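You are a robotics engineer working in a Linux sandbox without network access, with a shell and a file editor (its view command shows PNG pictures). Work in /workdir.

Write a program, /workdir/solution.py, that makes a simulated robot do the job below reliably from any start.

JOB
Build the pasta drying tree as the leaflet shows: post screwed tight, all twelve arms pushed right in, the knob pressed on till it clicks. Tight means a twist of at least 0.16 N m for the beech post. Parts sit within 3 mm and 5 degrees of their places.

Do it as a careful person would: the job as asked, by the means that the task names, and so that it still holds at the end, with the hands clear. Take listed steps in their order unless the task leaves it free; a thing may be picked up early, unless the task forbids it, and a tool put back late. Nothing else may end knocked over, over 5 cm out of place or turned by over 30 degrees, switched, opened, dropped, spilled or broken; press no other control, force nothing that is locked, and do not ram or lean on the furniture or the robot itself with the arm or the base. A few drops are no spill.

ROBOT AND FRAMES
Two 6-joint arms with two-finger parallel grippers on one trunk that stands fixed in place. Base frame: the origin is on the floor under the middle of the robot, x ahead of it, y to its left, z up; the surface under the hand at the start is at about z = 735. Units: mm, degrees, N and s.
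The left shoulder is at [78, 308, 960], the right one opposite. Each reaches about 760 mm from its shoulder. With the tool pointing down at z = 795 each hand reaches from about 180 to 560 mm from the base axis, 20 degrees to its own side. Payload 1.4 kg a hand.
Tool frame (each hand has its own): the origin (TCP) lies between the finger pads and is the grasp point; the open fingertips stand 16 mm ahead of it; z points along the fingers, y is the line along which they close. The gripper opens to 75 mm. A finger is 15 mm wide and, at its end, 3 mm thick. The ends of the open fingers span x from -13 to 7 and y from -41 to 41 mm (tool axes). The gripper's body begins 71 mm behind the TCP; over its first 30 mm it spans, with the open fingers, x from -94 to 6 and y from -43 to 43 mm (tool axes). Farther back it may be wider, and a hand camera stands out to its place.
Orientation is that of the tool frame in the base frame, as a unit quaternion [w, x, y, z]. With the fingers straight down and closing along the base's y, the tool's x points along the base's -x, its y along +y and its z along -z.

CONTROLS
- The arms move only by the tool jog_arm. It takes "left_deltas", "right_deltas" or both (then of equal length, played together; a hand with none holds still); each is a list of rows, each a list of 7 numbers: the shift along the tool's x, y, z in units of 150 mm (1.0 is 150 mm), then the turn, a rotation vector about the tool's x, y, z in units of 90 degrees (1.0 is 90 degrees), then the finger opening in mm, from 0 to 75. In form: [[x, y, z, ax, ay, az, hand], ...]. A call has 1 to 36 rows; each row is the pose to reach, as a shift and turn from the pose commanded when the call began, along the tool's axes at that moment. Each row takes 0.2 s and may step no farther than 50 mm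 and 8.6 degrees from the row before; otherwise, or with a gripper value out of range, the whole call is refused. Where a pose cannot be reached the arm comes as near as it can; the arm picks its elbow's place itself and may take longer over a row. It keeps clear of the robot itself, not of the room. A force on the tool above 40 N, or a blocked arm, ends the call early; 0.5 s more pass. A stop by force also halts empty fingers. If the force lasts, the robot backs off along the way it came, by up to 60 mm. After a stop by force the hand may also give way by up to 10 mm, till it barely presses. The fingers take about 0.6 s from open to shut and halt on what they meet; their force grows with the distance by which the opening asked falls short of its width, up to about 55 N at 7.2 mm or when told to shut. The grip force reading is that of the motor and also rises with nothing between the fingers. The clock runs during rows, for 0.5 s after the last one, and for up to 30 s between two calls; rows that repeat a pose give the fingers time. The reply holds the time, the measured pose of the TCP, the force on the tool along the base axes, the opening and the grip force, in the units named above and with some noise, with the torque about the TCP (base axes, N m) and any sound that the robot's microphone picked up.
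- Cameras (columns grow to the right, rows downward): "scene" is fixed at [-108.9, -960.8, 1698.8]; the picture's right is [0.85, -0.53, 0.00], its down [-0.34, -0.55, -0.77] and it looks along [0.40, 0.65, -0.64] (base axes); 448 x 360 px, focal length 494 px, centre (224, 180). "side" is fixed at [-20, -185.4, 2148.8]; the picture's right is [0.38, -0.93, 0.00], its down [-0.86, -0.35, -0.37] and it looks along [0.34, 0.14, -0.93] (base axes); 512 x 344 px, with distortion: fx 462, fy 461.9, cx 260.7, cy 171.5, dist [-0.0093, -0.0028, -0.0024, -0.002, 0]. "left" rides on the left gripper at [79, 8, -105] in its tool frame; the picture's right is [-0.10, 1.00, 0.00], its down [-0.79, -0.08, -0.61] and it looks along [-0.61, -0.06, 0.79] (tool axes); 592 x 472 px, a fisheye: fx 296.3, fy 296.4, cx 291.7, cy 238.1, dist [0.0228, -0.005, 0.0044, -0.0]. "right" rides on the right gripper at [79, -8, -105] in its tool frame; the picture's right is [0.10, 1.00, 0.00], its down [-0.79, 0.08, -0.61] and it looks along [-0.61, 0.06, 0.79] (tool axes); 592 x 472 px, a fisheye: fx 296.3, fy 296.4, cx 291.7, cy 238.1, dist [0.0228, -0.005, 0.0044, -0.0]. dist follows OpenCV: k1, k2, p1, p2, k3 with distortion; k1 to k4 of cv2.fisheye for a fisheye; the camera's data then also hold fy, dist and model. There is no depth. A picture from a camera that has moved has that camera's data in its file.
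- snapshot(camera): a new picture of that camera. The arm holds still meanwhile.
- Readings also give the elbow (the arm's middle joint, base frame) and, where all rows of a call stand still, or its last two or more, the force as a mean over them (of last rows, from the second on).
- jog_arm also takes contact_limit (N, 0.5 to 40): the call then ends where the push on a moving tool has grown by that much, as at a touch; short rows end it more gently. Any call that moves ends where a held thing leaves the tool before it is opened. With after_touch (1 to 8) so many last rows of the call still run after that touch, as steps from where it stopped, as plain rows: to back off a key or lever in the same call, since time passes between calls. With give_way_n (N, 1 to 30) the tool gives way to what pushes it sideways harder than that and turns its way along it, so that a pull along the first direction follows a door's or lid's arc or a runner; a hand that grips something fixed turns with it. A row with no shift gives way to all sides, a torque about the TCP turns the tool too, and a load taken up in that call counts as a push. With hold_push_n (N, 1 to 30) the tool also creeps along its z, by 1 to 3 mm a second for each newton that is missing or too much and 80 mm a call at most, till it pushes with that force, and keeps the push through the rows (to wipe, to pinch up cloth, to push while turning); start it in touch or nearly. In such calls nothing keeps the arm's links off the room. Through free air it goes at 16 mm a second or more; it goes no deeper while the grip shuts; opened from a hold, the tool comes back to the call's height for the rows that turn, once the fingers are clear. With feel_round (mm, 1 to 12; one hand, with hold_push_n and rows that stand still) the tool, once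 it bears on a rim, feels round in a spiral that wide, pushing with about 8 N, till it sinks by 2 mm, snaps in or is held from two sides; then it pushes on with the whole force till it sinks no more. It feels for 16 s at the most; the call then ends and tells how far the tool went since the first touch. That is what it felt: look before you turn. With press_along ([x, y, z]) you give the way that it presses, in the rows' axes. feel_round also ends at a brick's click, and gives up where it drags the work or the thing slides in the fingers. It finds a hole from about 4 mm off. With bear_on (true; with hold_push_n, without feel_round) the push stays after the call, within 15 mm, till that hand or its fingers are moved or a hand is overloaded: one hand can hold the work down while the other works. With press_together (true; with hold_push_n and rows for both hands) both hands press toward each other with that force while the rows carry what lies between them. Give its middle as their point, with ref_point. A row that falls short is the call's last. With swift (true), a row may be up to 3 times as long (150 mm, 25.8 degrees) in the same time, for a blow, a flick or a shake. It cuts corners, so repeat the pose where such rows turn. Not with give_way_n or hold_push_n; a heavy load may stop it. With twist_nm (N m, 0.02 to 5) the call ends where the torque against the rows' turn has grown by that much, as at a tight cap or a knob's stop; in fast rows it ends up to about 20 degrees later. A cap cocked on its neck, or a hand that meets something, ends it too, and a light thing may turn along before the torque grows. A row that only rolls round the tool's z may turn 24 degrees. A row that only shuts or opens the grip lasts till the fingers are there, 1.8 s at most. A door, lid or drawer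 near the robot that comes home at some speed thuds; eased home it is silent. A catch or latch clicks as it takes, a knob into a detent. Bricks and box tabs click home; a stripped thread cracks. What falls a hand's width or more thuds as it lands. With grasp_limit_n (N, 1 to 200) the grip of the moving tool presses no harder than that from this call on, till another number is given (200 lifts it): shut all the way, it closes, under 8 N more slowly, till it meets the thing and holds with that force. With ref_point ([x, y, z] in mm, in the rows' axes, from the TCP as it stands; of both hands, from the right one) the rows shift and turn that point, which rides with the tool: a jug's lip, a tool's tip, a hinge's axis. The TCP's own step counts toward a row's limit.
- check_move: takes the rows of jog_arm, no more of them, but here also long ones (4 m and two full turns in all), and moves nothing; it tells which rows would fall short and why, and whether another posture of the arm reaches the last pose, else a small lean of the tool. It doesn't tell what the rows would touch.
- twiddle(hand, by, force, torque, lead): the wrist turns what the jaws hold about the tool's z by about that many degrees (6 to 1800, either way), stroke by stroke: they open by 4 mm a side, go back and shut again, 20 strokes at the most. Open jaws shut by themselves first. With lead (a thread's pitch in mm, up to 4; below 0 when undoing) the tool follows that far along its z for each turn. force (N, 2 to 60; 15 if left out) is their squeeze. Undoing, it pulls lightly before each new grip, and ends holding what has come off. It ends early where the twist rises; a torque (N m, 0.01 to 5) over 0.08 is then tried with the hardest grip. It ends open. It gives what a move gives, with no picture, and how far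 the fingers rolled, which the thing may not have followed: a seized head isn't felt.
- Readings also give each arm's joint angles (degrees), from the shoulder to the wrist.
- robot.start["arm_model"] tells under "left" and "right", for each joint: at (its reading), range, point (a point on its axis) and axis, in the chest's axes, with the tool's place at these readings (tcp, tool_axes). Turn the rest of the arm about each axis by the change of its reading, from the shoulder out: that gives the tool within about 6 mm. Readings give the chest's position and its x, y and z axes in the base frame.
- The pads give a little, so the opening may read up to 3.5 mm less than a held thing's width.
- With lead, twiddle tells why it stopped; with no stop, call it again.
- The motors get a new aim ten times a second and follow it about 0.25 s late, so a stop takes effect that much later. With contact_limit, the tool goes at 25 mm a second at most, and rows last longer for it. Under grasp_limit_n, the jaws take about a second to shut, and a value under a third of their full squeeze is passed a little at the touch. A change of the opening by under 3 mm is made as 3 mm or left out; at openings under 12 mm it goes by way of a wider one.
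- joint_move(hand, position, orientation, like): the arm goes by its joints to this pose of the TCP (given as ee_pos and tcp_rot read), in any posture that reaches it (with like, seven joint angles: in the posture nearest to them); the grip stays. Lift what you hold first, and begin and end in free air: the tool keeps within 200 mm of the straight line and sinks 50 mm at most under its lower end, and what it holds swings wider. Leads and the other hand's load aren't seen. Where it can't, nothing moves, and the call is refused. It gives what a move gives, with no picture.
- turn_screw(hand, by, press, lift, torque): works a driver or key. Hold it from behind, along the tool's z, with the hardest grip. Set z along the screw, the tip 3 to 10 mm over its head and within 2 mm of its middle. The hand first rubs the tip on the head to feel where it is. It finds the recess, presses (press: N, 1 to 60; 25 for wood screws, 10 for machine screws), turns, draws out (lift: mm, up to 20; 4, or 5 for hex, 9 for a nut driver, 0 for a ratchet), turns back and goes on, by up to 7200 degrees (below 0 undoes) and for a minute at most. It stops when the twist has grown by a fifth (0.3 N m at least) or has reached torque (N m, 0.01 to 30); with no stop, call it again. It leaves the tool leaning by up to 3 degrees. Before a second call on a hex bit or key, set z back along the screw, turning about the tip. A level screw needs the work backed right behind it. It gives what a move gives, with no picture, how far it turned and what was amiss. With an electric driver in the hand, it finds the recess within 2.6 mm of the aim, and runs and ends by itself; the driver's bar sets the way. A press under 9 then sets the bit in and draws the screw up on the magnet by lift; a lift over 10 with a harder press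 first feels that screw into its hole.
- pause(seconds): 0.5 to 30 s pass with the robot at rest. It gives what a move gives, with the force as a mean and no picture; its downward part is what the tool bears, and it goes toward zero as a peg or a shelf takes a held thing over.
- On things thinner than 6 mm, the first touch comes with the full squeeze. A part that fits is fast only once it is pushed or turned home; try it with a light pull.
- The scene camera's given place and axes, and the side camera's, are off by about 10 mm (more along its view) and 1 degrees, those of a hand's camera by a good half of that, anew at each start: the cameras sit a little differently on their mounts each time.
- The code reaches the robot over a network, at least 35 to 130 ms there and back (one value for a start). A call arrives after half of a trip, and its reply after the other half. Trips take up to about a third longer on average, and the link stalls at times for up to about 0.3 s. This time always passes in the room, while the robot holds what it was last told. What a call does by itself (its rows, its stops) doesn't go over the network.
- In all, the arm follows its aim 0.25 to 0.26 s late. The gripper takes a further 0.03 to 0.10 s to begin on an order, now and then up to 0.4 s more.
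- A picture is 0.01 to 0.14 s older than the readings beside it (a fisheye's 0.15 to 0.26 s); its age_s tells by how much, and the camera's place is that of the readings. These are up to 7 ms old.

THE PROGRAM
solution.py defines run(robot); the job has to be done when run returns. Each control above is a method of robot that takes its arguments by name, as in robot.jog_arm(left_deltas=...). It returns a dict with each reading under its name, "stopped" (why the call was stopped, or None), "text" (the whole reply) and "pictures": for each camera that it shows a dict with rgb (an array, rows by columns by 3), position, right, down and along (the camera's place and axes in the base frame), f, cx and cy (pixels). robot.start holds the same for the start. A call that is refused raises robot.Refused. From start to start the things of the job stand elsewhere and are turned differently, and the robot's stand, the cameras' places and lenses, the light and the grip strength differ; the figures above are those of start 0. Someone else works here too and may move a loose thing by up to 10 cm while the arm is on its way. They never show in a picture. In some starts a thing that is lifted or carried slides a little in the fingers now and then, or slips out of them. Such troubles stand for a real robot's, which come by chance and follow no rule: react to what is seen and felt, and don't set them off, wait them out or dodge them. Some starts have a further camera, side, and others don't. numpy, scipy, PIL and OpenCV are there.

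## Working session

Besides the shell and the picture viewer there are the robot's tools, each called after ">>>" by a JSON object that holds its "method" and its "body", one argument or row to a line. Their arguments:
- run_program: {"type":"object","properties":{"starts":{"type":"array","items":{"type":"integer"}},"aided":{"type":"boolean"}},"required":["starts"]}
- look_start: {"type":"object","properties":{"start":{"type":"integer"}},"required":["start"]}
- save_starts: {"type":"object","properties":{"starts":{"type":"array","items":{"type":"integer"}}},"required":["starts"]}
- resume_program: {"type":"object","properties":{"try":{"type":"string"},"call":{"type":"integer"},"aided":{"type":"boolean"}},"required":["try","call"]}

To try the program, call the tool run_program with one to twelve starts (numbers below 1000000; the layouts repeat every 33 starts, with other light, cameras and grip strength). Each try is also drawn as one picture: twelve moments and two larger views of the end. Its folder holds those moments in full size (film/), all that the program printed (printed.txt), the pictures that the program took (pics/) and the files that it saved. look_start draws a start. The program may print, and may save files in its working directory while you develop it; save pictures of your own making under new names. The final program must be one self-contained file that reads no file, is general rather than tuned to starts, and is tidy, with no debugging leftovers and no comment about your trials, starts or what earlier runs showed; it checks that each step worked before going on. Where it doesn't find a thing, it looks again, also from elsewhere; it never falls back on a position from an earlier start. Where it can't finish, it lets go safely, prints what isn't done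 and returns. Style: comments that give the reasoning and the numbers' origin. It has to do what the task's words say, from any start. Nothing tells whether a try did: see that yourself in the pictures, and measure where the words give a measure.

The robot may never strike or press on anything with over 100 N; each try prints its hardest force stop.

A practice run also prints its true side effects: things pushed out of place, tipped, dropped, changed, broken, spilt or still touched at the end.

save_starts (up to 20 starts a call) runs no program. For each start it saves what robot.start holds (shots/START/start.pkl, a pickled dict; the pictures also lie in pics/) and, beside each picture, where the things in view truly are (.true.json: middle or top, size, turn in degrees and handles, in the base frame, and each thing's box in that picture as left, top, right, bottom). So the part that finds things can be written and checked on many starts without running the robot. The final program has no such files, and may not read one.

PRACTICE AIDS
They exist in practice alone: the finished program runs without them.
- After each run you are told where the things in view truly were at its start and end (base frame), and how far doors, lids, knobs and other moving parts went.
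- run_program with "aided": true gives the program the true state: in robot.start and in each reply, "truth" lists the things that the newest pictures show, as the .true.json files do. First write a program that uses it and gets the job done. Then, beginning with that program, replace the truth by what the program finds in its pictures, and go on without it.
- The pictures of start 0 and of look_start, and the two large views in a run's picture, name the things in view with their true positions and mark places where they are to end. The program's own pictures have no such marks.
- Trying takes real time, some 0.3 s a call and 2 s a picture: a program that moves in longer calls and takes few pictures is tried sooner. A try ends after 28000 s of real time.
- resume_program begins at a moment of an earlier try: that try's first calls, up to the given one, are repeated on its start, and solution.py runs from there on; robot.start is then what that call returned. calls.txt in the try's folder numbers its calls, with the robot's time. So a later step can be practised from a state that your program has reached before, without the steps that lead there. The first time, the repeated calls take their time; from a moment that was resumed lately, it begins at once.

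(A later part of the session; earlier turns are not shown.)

View /workdir/v/m.png

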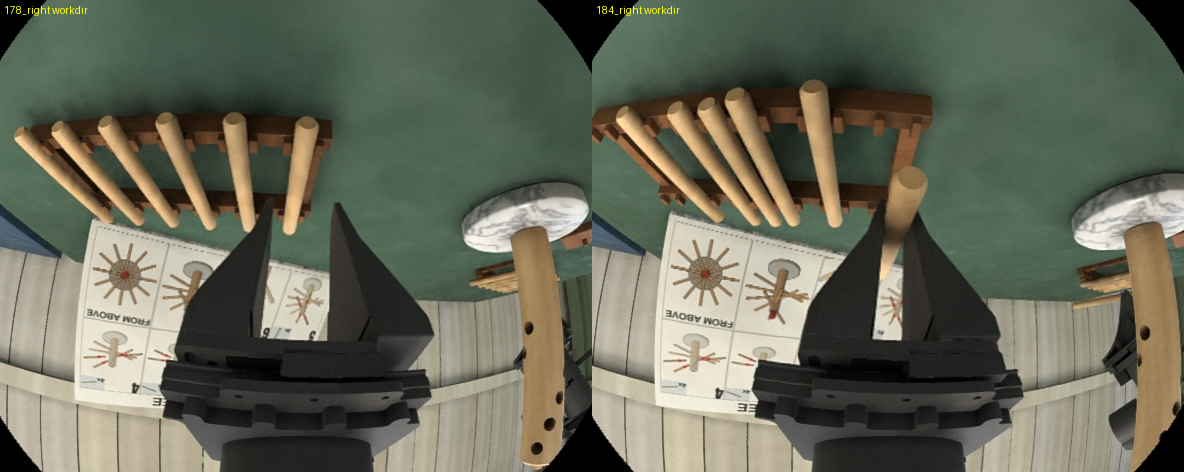

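```bash
cd /workdir; W=190 ./lg.sh 017_start26 40 62 'fingers|see . dowel|review' | cut -c1-190 | grep -vE "see . (foot|knob) .*share=(0.[89]|1)" | head -50;  W=190 ./lg.sh 017_start26 104 116 'fingers|see . dowel|review' | cut -c1-190
```

```text
[40] play l rows=2 t=65.0 at [535. 211.3 757.3] lag [2.1 -0.7 0.9 0.3 -0.1 0.1] F [3.9 0.7 -1.7] w 61.4 
[41] play l rows=2 t=66.0 at [536.6 210.7 759.] lag [1.5 -0.5 2.4 0.3 -0. -0.] F [-0.7 -0.3 -0.9] w 61.4 
[42] play l rows=2 t=67.3 at [537. 211.6 760.3] lag [1.1 -1.4 1.1 -0. -0.3 -0.2] F [-4.1 0.4 0.2] w 43.5 {'grasp_limit_n': 200} 
[43] play l rows=4 t=69.1 at [536.7 212.3 807.5] lag [-0. -0.1 0.1 0. -0. -0.] F [1.6 -1. -1.4] w 0.0 stopped in row 4 (left hand): the held thing left the tool; the commanded pose is now th
[43] MISHAP line 1809, in fetch_post
[44] play l rows=10 t=71.7 at [254.2 446.2 1040.9] lag [-0.3 -0.6 0.1 0.1 0.2 -0.2] F [1.8 0.6 1.8] w 0.0 
[45] play l rows=5 t=73.4 at [281.1 321.2 1053.8] lag [-0.3 -0.4 -0.2 0.2 -0. 0.4] F [0.6 0.6 -0.6] w 74.9 
[45] play r rows=5 t=73.4 at [283. -320.6 1054.8] lag [-0.1 0.1 -0.4 -0.3 -0.1 -0.1] F [-0.1 -0.2 -1.3] w 74.9 
[46] TRUTH marbl[472,-29,752,86,0] beech[531,239,757,180,90] red t[239,-195,757,59,0]
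[48] play l rows=9 t=76.1 at [437.6 238.9 1049.] lag [2.4 1.5 0.5 -0.1 -0.4 0.2] F [-1.4 0.7 -0.7] w 74.9 
[48] play r rows=9 t=76.1 at [439.9 -241.9 1045.8] lag [0.4 1.2 1.5 0.4 0.1 -0.1] F [-2.3 -0.2 -1.8] w 74.9 
[51] play l rows=10 t=79.1 at [340.4 131. 1045.] lag [0.3 -0.4 1.3 -0.4 -0.1 -0.7] F [2. -1.4 1.5] w 74.9 
[51] play r rows=10 t=79.1 at [343.2 -136.7 1044.3] lag [-1.5 1.7 0.2 0.3 -0.1 0.9] F [-1.1 -0.1 0.2] w 74.9 
[54] play l rows=10 t=82.0 at [404.8 362. 1044.9] lag [-0.5 0.8 -0.2 -0.4 0.1 -0.3] F [-2.6 -0.6 -1.9] w 74.9 
[54] play r rows=10 t=82.0 at [408.4 -361.2 1041.9] lag [-0.4 -0.6 0.8 0.2 0.2 0.3] F [-2.6 0.9 -1.7] w 74.9 
[56] post lying 0.51 [531. 240. 0.] -90
[56] post standing 0.34 [501. 207. 0.]
[56] see l post n=72 share=1.00 m=0 res=0.14 [-0.77 -2.04 0.76 0.05 -0. 0.17 0.07] off [-0.4 -6. 0.6]
[56] see r post n=65 share=0.97 m=5 res=0.11 [4.23 -4.6 -4.15 -0.47 -0.13 -0.74 0.13] off [2.2 -10.4 -2.5]
[56] see l post n=71 share=1.00 m=3 res=0.11 [-0.35 -0.78 -0.89 -0.19 0.05 0.06 0.18] off [-0.4 -8.1 -0.8]
[56] see l post n=78 share=0.99 m=1 res=0.07 [-0.95 -0.68 0.34 -0.03 0.05 -0.04 0.08] off [-1.4 -8.2 -0.3]
[56] see r post n=74 share=0.96 m=2 res=0.12 [1.77 -1.04 0.11 -0.01 -0.02 -0.28 0.12] off [0.3 -9. -0.2]
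[56] see l post n=80 share=0.99 m=2 res=0.16 [-0.13 -1.23 -0.4 0.05 0.04 0.14 0.11] off [-0.7 -9.5 -0.8]
[56] see r post n=61 share=0.80 m=2 res=0.09 [1.54 -0.29 0.73 -0.02 0. -0.18 0.15] off [0.4 -8.8 0.2]
[56] holes 7.42 [0.98 7.42]
[56] see l post n=148 share=0.98 m=6 res=0.14 [1.17 2.3 0.2 0.41 7.17 0.36 0.1] off [-0.3 3.6 0.5]
[56] see r post n=120 share=0.84 m=3 res=0.13 [1.03 -3.37 -2.4 -0.28 0.34 -0.38 0.09] off [1.3 -0.6 -2.5]
[56] see l post n=143 share=0.98 m=1 res=0.19 [-0.35 -0.31 0.46 -0.14 0.52 -0.02 0.04] off [-0.7 1.7 -0.1]
[56] see l post n=153 share=0.94 m=1 res=0.11 [-1.06 -0.3 0.1 0.03 0.17 0.01 0.03] off [-1.6 1.7 0.1]
[56] see r post n=133 share=0.88 m=1 res=0.11 [0.65 -0.89 -0.38 -0.02 -0.06 -0.18 0.1] off [0.1 0.8 -0.3]
[56] see l post n=162 share=0.92 m=1 res=0.14 [0.07 -0.96 -0.29 -0.04 0.06 0.01 0.04] off [-0.8 0.7 -0.3]
[56] see r post n=92 share=0.58 m=4 res=0.12 [0.03 1.77 2.36 0.29 -0.07 0.04 0.17] off [-0.9 3.2 2.9]
[56] spot [390. 20. 735.] 28.57 197.33 23.86
[56] CHECKPOINT erect_post0
[56] post plan 62.96 ('left', (95, 19.0, 100))
[57] play r rows=11 t=87.8 at [260.7 -442.9 1041.] lag [-2. -0.2 1. -0.1 0.2 -0.4] F [0.9 -1.5 0.7] w 74.9 
[58] play l rows=15 t=91.4 at [513. 233.8 822.9] lag [0.6 -0.6 0.2 -0.5 -0.2 0.4] F [-2.5 0.3 1.] w 62.1 
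[59] play l rows=2 t=92.5 at [517.3 231.6 816.9] lag [0.2 -0.2 -0.6 -0.2 -0.1 0.2] F [-0.4 0.3 0.5] w 62.1 
[60] TRUTH marbl[472,-29,752,86,0] beech[529,186,757,-180,90] red t[239,-195,757,59,0]
[60] see l post n=145 share=0.45 m=20 res=0.13 [-0.52 -6. 1.09 -0.57 0.68 0.52 0.01] off [-0.4 48.4 -0.1]
[60] MISHAP ~~~~~~~~~~~~~~^^
[61] play l rows=10 t=95.3 at [254.4 444.3 1037.3] lag [-0.7 1.5 3.9 0.4 0.1 -0.1] F [0. -0.6 -1.8] w 62.1 
[62] play l rows=5 t=96.9 at [281.5 319.9 1052.4] lag [-1.6 0.6 -0.1 0.1 -0. 0.5] F [-0.4 0.4 0.] w 74.9 
[62] play r rows=5 t=96.9 at [280.2 -324.6 1052.4] lag [1.8 0.8 0.4 -0.3 -0.2 0.4] F [-0.2 0. -1.8] w 74.9 
[104] play r rows=2 t=158.0 at [262. -440.1 1042.6] lag [-4.1 -2.7 -0.7 -0.3 -0. -0.5] F [-0.5 0.6 -0.8] w 74.9 
[105] play l rows=36 t=165.9 at [384.8 25.9 861.3] lag [-1.4 9.8 -9.5 2.3 1.7 1.5] F [-0.2 -3.9 3.6] w 43.5 
[106] play l rows=14 t=169.3 at [391.8 29.1 861.2] lag [4.3 5.9 -8.8 2.6 0. 1.8] F [-5.5 1.3 5.6] w 43.5 
[107] play l rows=5 t=170.9 at [391.2 27.8 863.7] lag [3.9 -5.5 13. -2.6 -2.4 -1.5] F [-3. 0.5 -6.8] w 43.5 
[107] rise 2.46
[108] play l rows=2 t=171.9 at [390.6 28.2 862.3] lag [1.1 0.9 -1.1 0.4 -0.1 0.5] F [-1.3 -0.1 -0.8] w 43.5 
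[108] CHECKPOINT screw_post0
[109] play l rows=17 t=175.9 at [386.8 19.8 847.2] lag [-0.2 0.6 -1.9 0.2 0.3 0.9] F [-1.4 1.4 1.6] w 71.4 
[109] viewpoint 105 55 0 12.17 ()
[110] play r rows=13 t=179.2 at [420.5 -96.1 893.6] lag [0.6 2.4 -1.5 0.3 -0.2 0.1] F [-4.1 -0.2 -0.5] w 74.9 
[111] TRUTH marbl[389,22,752,94,0] beech[389,22,892,39,0] red t[239,-195,757,59,0]
[111] see r tree n=161 share=0.51 m=10 res=0.26 [1.13 -0.71 3.04 0.43 -0.17 -0.01 -0.2] off [2.1 -2.6 -5.]
[112] play l rows=20 t=185.0 at [388.9 22.4 845.2] lag [1.6 0.1 -0.4 -0.2 -0.1 0.2] F [-5.1 4.2 2.2] w 43.2 {'grasp_limit_n': 30.0} 
[112] twist [-0.18 -0.23 0.05]
[113] play l rows=16 t=188.9 at [385.7 17.1 845.5] lag [-0.7 1.1 0.1 0. -0.1 0.4] F [0.6 0.3 -0.1] w 72.3 
[114] TRUTH marbl[389,22,752,94,0] beech[389,22,891,-62,0] red t[239,-195,757,59,0]
[114] see r tree n=158 share=0.47 m=4 res=0.21 [0.53 -0.81 0.09 -0.02 0.1 -0.1 -0.23] off [0.5 -3.9 -6.6]
[114] MISHAP Traceback (most recent call last):
[115] play l rows=10 t=191.8 at [329.6 8. 863.1] lag [0.2 -0.3 2. -0.1 -0.3 0.3] F [-0.4 0.5 -0.9] w 72.3 
[115] route short by -4.22 [13.1 56.26]
[116] play l rows=23 t=198.1 at [256. 444.2 1040.1] lag [-1.8 1.4 1.3 -0.3 0.3 -0.5] F [-0.7 -0.5 -0.6] w 72.3 
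```

View /workdir/runs/017_start26/film.png

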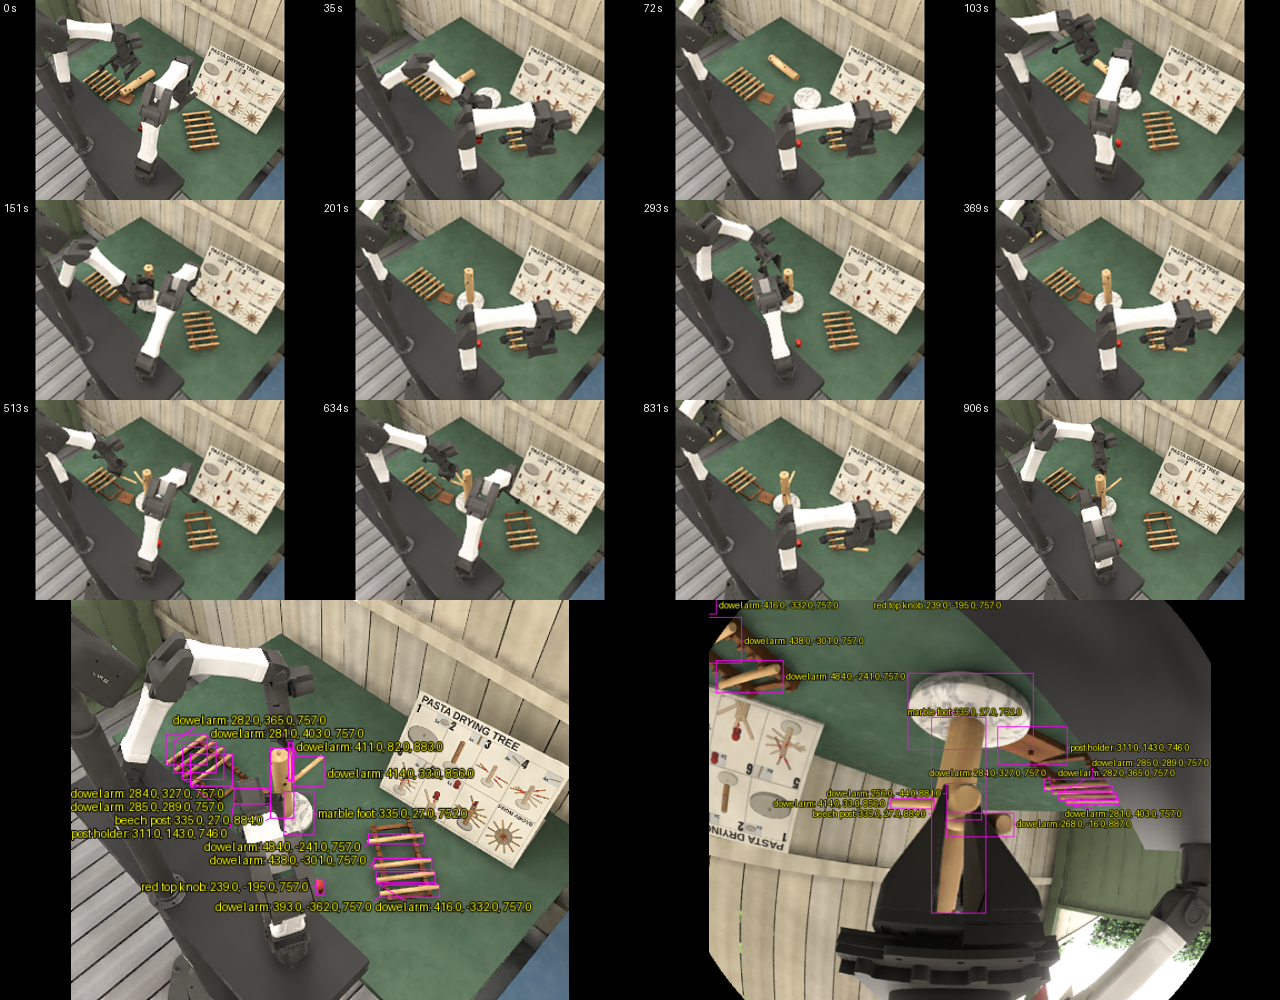

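```bash
cd /workdir && cp -r src src_v6 2>/dev/null; ls; wc -l src/*.py; ls runs | tail -20
```

```text
build.py
cal0.py
cal1.py
cal2.py
cal2_1.pkl
cal2_22.pkl
cal2_28.pkl
cal2_29.pkl
cal2_3.pkl
cal2_9.pkl
cal3.py
cal4.py
cal5.py
cal_0.pkl
cal_23.pkl
cal_26.pkl
cal_33.pkl
cal_66.pkl
cal_7.pkl
devwrap.py
e1.py
e2.py
e3.py
e4.py
e5.py
e6.py
ent.py
ent2.py
fakebot.py
fit0.py
geo.py
go.py
h1.py
h2.py
harness.py
hh.sh
hs.sh
kin.py
lag.py
lagplot.py
lay.py
lg.sh
lib0.py
mont.py
moved.py
pic.py
pics
plot.py
rect.py
replay.py
runs
shots
solution.py
src
src_v1
src_v2
src_v3
src_v4
src_v5
src_v6
start0
stiff.py
stiff2.py
sub.py
summ.py
sv.py
t_bar.py
t_body.py
t_ck.py
t_col.py
t_dim.py
t_est.py
t_fing.py
t_fing2.py
t_fing3.py
t_foot.py
t_kin.py
t_knob.py
t_lag.py
t_leaf.py
t_lined.py
t_meet.py
t_noise.py
t_review.py
t_stick.py
t_survey.py
t_sv.py
t_track.py
v
vis0.py
    29 src/dev_head.py
    37 src/dev_tail.py
   205 src/p1_base.py
   674 src/p2_vision.py
   324 src/p3_motion.py
   197 src/p4_job.py
   482 src/p5_post.py
   341 src/p6_arms.py
  2289 total
013_start9
014_start0
015_start0
015_start11
015_start14
015_start3
015_start6
015_start9
016_start11
016_start12
016_start2
016_start3
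016_start4
016_start9
017_start13
017_start19
017_start2
017_start26
017_start4
017_start7
```

```bash
cd /workdir && cat src/p6_arms.py
```

```text
    # ---- the arms

    def mouth(self, arm):
        """The frame at the mouth of the hole that this hand fills next: z out of it, x down.

        For the high holes it is rolled, so that the fingers point forwards and the arm reaches.
        """
        holes = [self.tree.pose @ hole_frame(self.level, half) for half in (0, 1)]
        roll = spin(2, -arm.side * ROLL * self.level)
        return max(holes, key=lambda hole: arm.side * hole[1, 2]) @ frame(roll, POST_R * Z)

    def tip(self, arm, dowel):
        """Where a dowel's tip is in the frame of the hand's hole: z is below 0 inside."""
        return place(inv(self.mouth(arm)) @ dowel.world())

    def aim(self, arm, depth):
        """The tool's pose with its dowel so deep in the hole."""
        return backed(self.mouth(arm), depth) @ inv(self.held(arm)[0].pose)

    def supply(self, arm):
        """The loose dowels that are left for a hand: those farthest to its side."""
        loose = [d for d in self.dowels if d.pose is not None and not d.holder and not d.fast]
        return sorted(loose, key=lambda d: -arm.side * middle(d.pose)[1])[:len(HOLE_Z) - self.level]

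    def choose_dowel(self, arm, own):
        """The dowel, its pose (origin at the end that goes in) and the grasp that suit a hand best."""
        best = (-np.inf, None)
        started = [d for d in self.dowels
                   if d.fast and d.pose is not None and not d.holder and norm(self.tip(arm, d)) < 25]
        for dowel in started or own:
            for pose in [dowel.pose] if started else [dowel.pose, dowel.pose @ END_FOR_END]:
                pose = along(pose[:3, 2], place(pose), self.mouth(arm)[:3, 0] if started else -Z)
                at = middle(pose)
                score = self.ease(arm, pose @ DOWEL_GRASPS, [dowel], dowel.width + SPARE, (0, HOVER))
                # Near the tree first, before its arms grow over them; strays before they are knocked about.
                score += (-np.arange(len(score)) - 12 * (np.arange(len(score)) % 2) - norm(at - self.spot) / 4
                          + 100 * (at[2] < TABLE + 12) - 60 * (arm.side * at[1] < 80))
                if score.max() > best[0]:
                    best = score.max(), (dowel, pose, DOWEL_GRASPS[score.argmax()])
        if not best[1] and (started or not own):
            raise Mishap("an arm in its hole is out of reach" if started else "an arm is missing")
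        return best[1]

    def relay(self, arm, own):
        """Lays a dowel in the open, where the robot's slab or the tree is not in the way of this hand."""
        own = sorted(own, key=lambda d: norm(middle(d.pose) - self.spot - 150 * arm.side * Y))
        dowel = own[self.random.integers(len(own)) if self.variety else 0]
        if self.held(self.other(arm)) and arm.side * middle(dowel.pose)[1] < 0:
            self.put_away(self.other(arm))
        dowel.pose = along(dowel.pose[:3, 2], place(dowel.pose), -Z)
        self.lay_down(dowel, rod_grasps([0], np.arange(30, 125, 15), (-15, 0, 15), [11], (0, 180)),
                      DOWEL_GRASPS[1:2], [arm])

    def fetch_dowels(self):
        """Gives each hand a dowel, held aslant near its outer end; both at once where they keep apart."""
        for _ in range(7):
            if all(map(self.held, self.arms)):
                return
            picks = {}
            for arm in [arm for arm in self.arms if not self.held(arm)]:
                own = [d for d in self.supply(arm) if all(d is not pick[0] for pick in picks.values())]
                picks[arm] = self.choose_dowel(arm, own)
                if not picks[arm]:
                    self.relay(arm, own)
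                    break
            else:
                alone = [arm for arm, (d, pose, _) in picks.items() if not d.fast and arm.side * middle(pose)[1] < 80]
                picks = {arm: picks[arm] for arm in alone[:1] or picks}
                for dowel, pose, _ in picks.values():
                    dowel.pose = pose
                self.take({arm: (dowel, grasp) for arm, (dowel, _, grasp) in picks.items()})
                self.lift([arm for arm, pick in picks.items() if not pick[0].fast])
                self.rest(*alone[:1])
        raise Mishap("no arm could be fetched")

    def inspect(self, arms):
        """Sees how the dowels sit in the fingers, out at the side, where no beech is behind them."""
        self.rest(*arms)
        for arm in arms:
            dowel, = self.held(arm)
            slant = between(dowel.pose[:3, 2], inv(DOWEL_GRASPS[0])[:3, 2])
            if not self.see_held(self.picture(arm), dowel) or slant > 20:
                self.passing = dowel
                raise Mishap(f"the arm sits badly in the {arm.name} hand")

    def sight(self, arm):
        view, (fit,) = self.look(arm, self.tree)
        if (fit or 0) < 0.5:
            raise Mishap("the tree is not where it was")
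        return view

    def line_up(self, arms):
        """Brings the dowels' tips to 12 mm before their holes; False if one may have slid on the way.

        Held low at first, they leave the holes in view.
        """
        self.travel({arm: arm.reading_for(shifted(self.aim(arm, -45), -3 * Z)) for arm in arms})
        unmoved = [self.see_held(self.sight(arm), *self.held(arm), [0.4]) for arm in arms]
        self.glide({arm: self.aim(arm, -12) for arm in arms}, STEADY, relative=True)
        for arm in arms:
            self.sight(arm)
            dbg("tip", arm.name, self.tip(arm, self.held(arm)[0]), unmoved)  #D
        return all(unmoved)

    def bear(self, seats, forces):
        """Pushes tools at their poses with one force after the other; seats: {arm: (pose, way)}."""
        self.play({arm: [(pushing(arm, arm.reading_for(seat), force * way), 0) for force in forces]
                   for arm, (seat, way) in seats.items()})

    def seats(self, arms, depth):
        return {arm: (self.aim(arm, depth), -self.mouth(arm)[:3, 2]) for arm in arms}

    def depth(self, arm):
        dbg("tip", arm.name, self.tip(arm, self.held(arm)[0]))  #D
        return -self.tip(arm, self.held(arm)[0])[2]

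    def enter(self, arms, aside):
        """Slides the dowels into their holes, aiming so far aside; one that meets the post is drawn back.

        A hole takes a tip from some 1.5 mm off, and friction holds the arm back by as much, so
        each small step towards it makes up for what the last one missed. Told 16 mm in, a blocked
        tip reads up to 7 mm deep by what yields.
        """
        self.bear(self.seats([arm for arm in self.arms if arm not in arms], HOLE_DEPTH), [0, 3])
        for depth in (-9, -6.5, -4.5, -3, -1.5):
            self.glide({arm: shifted(self.aim(arm, depth), self.mouth(arm)[:3, :2] @ aside) for arm in arms},
                       GENTLE, relative=True)
            [self.depth(arm) for arm in arms]  #D
        going = arms
        for step, least in ((9.5, 3.5), (8, 10)):
            self.glide({arm: shifted(arm.tool(), -step * self.mouth(arm)[:3, 2]) for arm in going}, 3, relative=True)
            going = [arm for arm in going if self.depth(arm) > least]
        for arm in going:
            self.held(arm)[0].fast = True
        self.glide({arm: self.aim(arm, -15) for arm in arms if arm not in going})

    def press_home(self):
        """Pushes both arms against the ends of their holes; False, and drawn back, if they do not end there.

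        If the tree gives way, the sum of the depths still holds; what yields adds up to 8 mm to it.
        """
        for _ in range(3):
            seats = self.seats(self.arms, HOLE_DEPTH)
            self.bear(seats, [4, 9, 14, 14, 14])
            depths = np.array([self.depth(arm) for arm in self.arms])
            self.bear(seats, [8, 3, 3])
            if depths.sum() > 2 * HOLE_DEPTH + 12:
                break
            if depths.sum() > 2 * HOLE_DEPTH and depths.min() > 12:
                return True
            self.play(self.feel(seats, 6, 3))
        for arm in self.arms:
            self.held(arm)[0].fast = False
        self.glide({arm: self.aim(arm, -40) for arm in self.arms})
        self.loosen(self.tree, flat(6, 3))
        return False

    def turn_tree(self):
        """Holding it by two arms, turns the tree on, so that the next holes face the hands.

        It turns clockwise, which can only tighten the post.
        """
        tree, centre = self.tree, place(self.tree.pose)
        angle = np.clip(wrap(self.facing(), 180) + HOLE_TURN - FACING, 0, 45)
        shift, moves = self.homeward(angle / 3), {}
        for arm in self.arms:
            path = paced(self.arc(arm, arm.tool(), centre, -angle, shift), STEADY)
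            inward = unit((centre - place(chain(arm.side, path)[0])) * [1, 1, 0])
            moves[arm] = [(q, 0) for q in pushing(arm, path, 5 * inward + 2.5 * np.cross(Z, inward))]
            moves[arm] += [(pushing(arm, path[-1], 5 * inward[-1]), 0)]
        self.play(moves)
        ends = [carry(self.held(arm)[0].world(), DOWEL_L * Z) for arm in self.arms]
        turn = azimuth(ends[0] - ends[1]) - azimuth(self.mouth(self.arms[0])[:3, 2])
        self.put(tree, frame(spin(2, turn) @ tree.pose[:3, :3], np.r_[np.mean(ends, 0)[:2], centre[2]]), flat(4, 3))

    def check_seated(self, arm, dowel):
        """Looks at a dowel that was let go; its hole leaves it free to slide out and to droop."""
        view, (fit,) = self.look(arm, self.tree)
        self.put(dowel, backed(self.mouth(arm), HOLE_DEPTH), np.ones(6) / 2)
        self.loosen(dowel, [0, 0, 3, 2, 2, 0], dowel.pose)
        fits = [fit or 0, self.see(view, dowel, doubt=False) or 0]
        dbg("left in", fits, self.tip(arm, dowel))  #D
        if min(fits) < 0.45 or self.tip(arm, dowel)[2] > 6 - HOLE_DEPTH:
            raise Mishap("an arm did not stay in its hole")

    def fit_level(self):
        """Both hands push an arm in from opposite sides, so that each backs the post for the other."""
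        tree = self.tree
        self.fetch_dowels()
        dowels = {arm: self.held(arm)[0] for arm in self.arms}
        for again in range(6):
            outside = [arm for arm in self.arms if not dowels[arm].fast]
            if again:
                self.inspect(outside)
            if outside and (self.line_up(outside) or again):
                checkpoint(self, f"lined{self.level}")  #D
                self.enter(outside, 1.3 * (again > 1) * heading(90 * again)[:2])    # lest one error repeat itself
            if all(dowel.fast for dowel in dowels.values()) and self.press_home():
                break
            self.loosen(tree, flat(2, 1.5))
        else:
            raise Mishap("an arm does not go right in")
        if self.level + 1 < len(HOLE_Z):
            self.turn_tree()
            if not self.press_home():
                raise Mishap("an arm came out as the tree was turned")
        for arm in self.arms:
            self.let_go(arm, np.ones(6))
        self.loosen(tree, flat(2, 1.5))
        self.withdraw(*self.arms)
        for arm, dowel in dowels.items():
            self.check_seated(arm, dowel)
        for half, dowel in enumerate(dowels.values()):
            tree.frame += dowel.solids_at(in_hole(self.level, half))
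            tree.holes.remove((self.level, half))
            self.dowels.remove(dowel)
            self.retire(dowel)
        self.level += 1
        dbg("level done", place(tree.pose), wrap(self.facing(), 180))  #D

    # ---- the knob

    def fetch_knob(self, targets):
        """The more upright the hand, the less its wrist gives under the push."""
        if self.knob.pose[2, 2] < 0.9:
            self.park_knob()
        for pitches in ((18, 24), (32, 39, 46)):
            plan = self.plan(self.knob, knob_grasps(AROUND, pitches), targets, np.zeros(len(targets)))
            if plan:
                self.take({plan[0]: (self.knob, plan[1])})
                return self.lift([plan[0]])
        raise Mishap("the knob is out of reach")

    def click_on(self, arm, seat):
        """Feels the knob onto the spigot and presses ever harder till it clicks; False if it does not."""
        home, self.heard = {arm: (shifted(seat, -SPIGOT_H * Z), -Z)}, ""
        self.play(self.feel({arm: (shifted(seat, -2 * Z), -Z)}, 4, 3.5))
        dbg("felt", place(inv(self.tree.pose) @ self.knob.world()))  #D
        if place(inv(self.tree.pose) @ self.knob.world())[2] > POST_H + SPIGOT_H - 3:
            self.glide({arm: shifted(seat, 15 * Z)})
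            return False
        for force in (12, 19, 26, 32, 38, 44):  # beyond that the wrist is wound up as far as it goes
            self.bear(home, [force - 4, force, force, force])
            dbg("force", force, place(inv(self.tree.pose) @ self.knob.world()))  #D
            if self.heard or self.stopped:
                break
        self.bear(home, [] if self.stopped else np.linspace(force, 2, 5)[1:])
        return "snap" in self.heard or "click" in self.heard or self.holds(arm)

    def press_knob(self):
        knob, tree = self.knob, self.tree
        targets = frame(spin(2, AROUND), carry(tree.pose, (POST_H + SPIGOT_H + 20) * Z))
        if not knob.holder:
            self.fetch_knob(targets)
        arm, helper = knob.holder, self.other(knob.holder)
        self.rest(helper)
        tools = targets @ inv(knob.pose)
        score = self.ease(arm, tools, [], knob.width + SPARE, (0, HOVER)) + leeway(arm.rough_reading_for(tools))
        self.travel({arm: arm.reading_for(tools[score.argmax()])})
        if not any(self.click_on(arm, self.centre_over(arm, tree, POST_H + SPIGOT_H)) for _ in range(3)):
            raise Mishap("the knob does not click on")
        self.let_go(arm, [1, 1, 2, 1, 1, 1], tree.pose @ frame(p=POST_H * Z))
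        self.withdraw(arm)
        self.loosen(tree, flat(1, 1))
        self.look(helper, tree)
        self.check(helper, knob, "did not stay on")
        dbg("knob on", place(inv(tree.pose) @ knob.world()))  #D
        tree.frame += knob.solids_at(frame(p=POST_H * Z))
        self.retire(knob)
        self.capped = True

    # ---- the whole

    def erect_post(self):
        if not self.post.holder:
            self.park_knob()
            self.fetch_post()
        self.mount_post()

    def steps_left(self):
        """The leaflet's order: the post, the arms from the lowest level up, the knob."""
        askew = self.tight and self.level == 0 and abs(wrap(self.facing() - FACING, 180)) > 35
        steps = [(self.tree is None, self.erect_post, "the post is not on the foot"),
                 (not self.tight or askew, self.screw_post, "the post is not tight and turned to the hands"),
                 (self.level < len(HOLE_Z), self.fit_level, f"{2 * (len(HOLE_Z) - self.level)} arms are not in"),
                 (not self.capped, self.press_knob, "the knob is not on")]
        return [(step, lack) for due, step, lack in steps if due]

    def recover(self, giving_up=False):
        """Frees the hands from the foot and what is lost; what they still carry they keep, if it is needed."""
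        for arm in self.arms:
            for thing in self.held(arm):
                now, thing.fast = thing.world(), thing is self.foot
                if arm.width < 0.6 * thing.width:
                    thing.pose = thing.holder = None
                    arm.load = 0.0
                elif thing.fast:
                    self.let_go(arm, [3, 3, 2, 1, 1, 2])
                elif self.clearance(arm, arm.read[None])[0] < 12:   # out of its hole, or else up
                    at_post = self.tree and norm(place(now - self.tree.pose)[:2]) < POST_R + 20
                    self.glide({arm: shifted(arm.tool(), 35 * (now[:3, 2] if at_post else Z))})
        self.withdraw(*(arm for arm in self.arms if not self.held(arm) and self.clearance(arm, arm.read[None])[0] < 30))
        for arm in self.arms:
            if self.held(arm) and (giving_up or self.held(arm)[0] is self.passing):
                self.put_away(arm)
            self.rest(arm)
        self.passing = None

    def attempt(self, *actions):
        """Does one thing after the other; False, and a word on why, where one of them fails."""
        try:
            for action in actions:
                action()
            return True
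        except Exception as trouble:            # a refused call or a failed fit is a mishap like any other
            print(f"Trouble: {trouble}.")
            dbg("MISHAP", _tb.format_exc()[-520:])  #D
            return False

    def next_step(self):
        checkpoint(self, f"{self.steps_left()[0][0].__name__}{self.level}")  #D
        self.steps_left()[0][0]()

    def finish(self):
        """Works through the steps. After a mishap the hands are freed and everything is looked for anew."""
        before, failures, mishaps = [self.survey], 0, 0
        while self.steps_left() and failures < TRIES_A_STEP and mishaps < MISHAPS:
            if self.attempt(*before, self.next_step):
                before, failures = [], 0
            else:
                before, failures, mishaps = [self.recover, self.survey], failures + 1, mishaps + 1
                if mishaps > 7: return  #D
            self.variety = 0.8 * max(0, failures - 1)
        any(self.attempt(lambda: self.recover(giving_up=True)) for _ in range(3))
        lacks = [lack for _, lack in self.steps_left()]
        print("Not done: " + "; ".join(lacks) + "." if lacks else "The tree is built.")


def run(robot):
    Job(robot).finish()
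```

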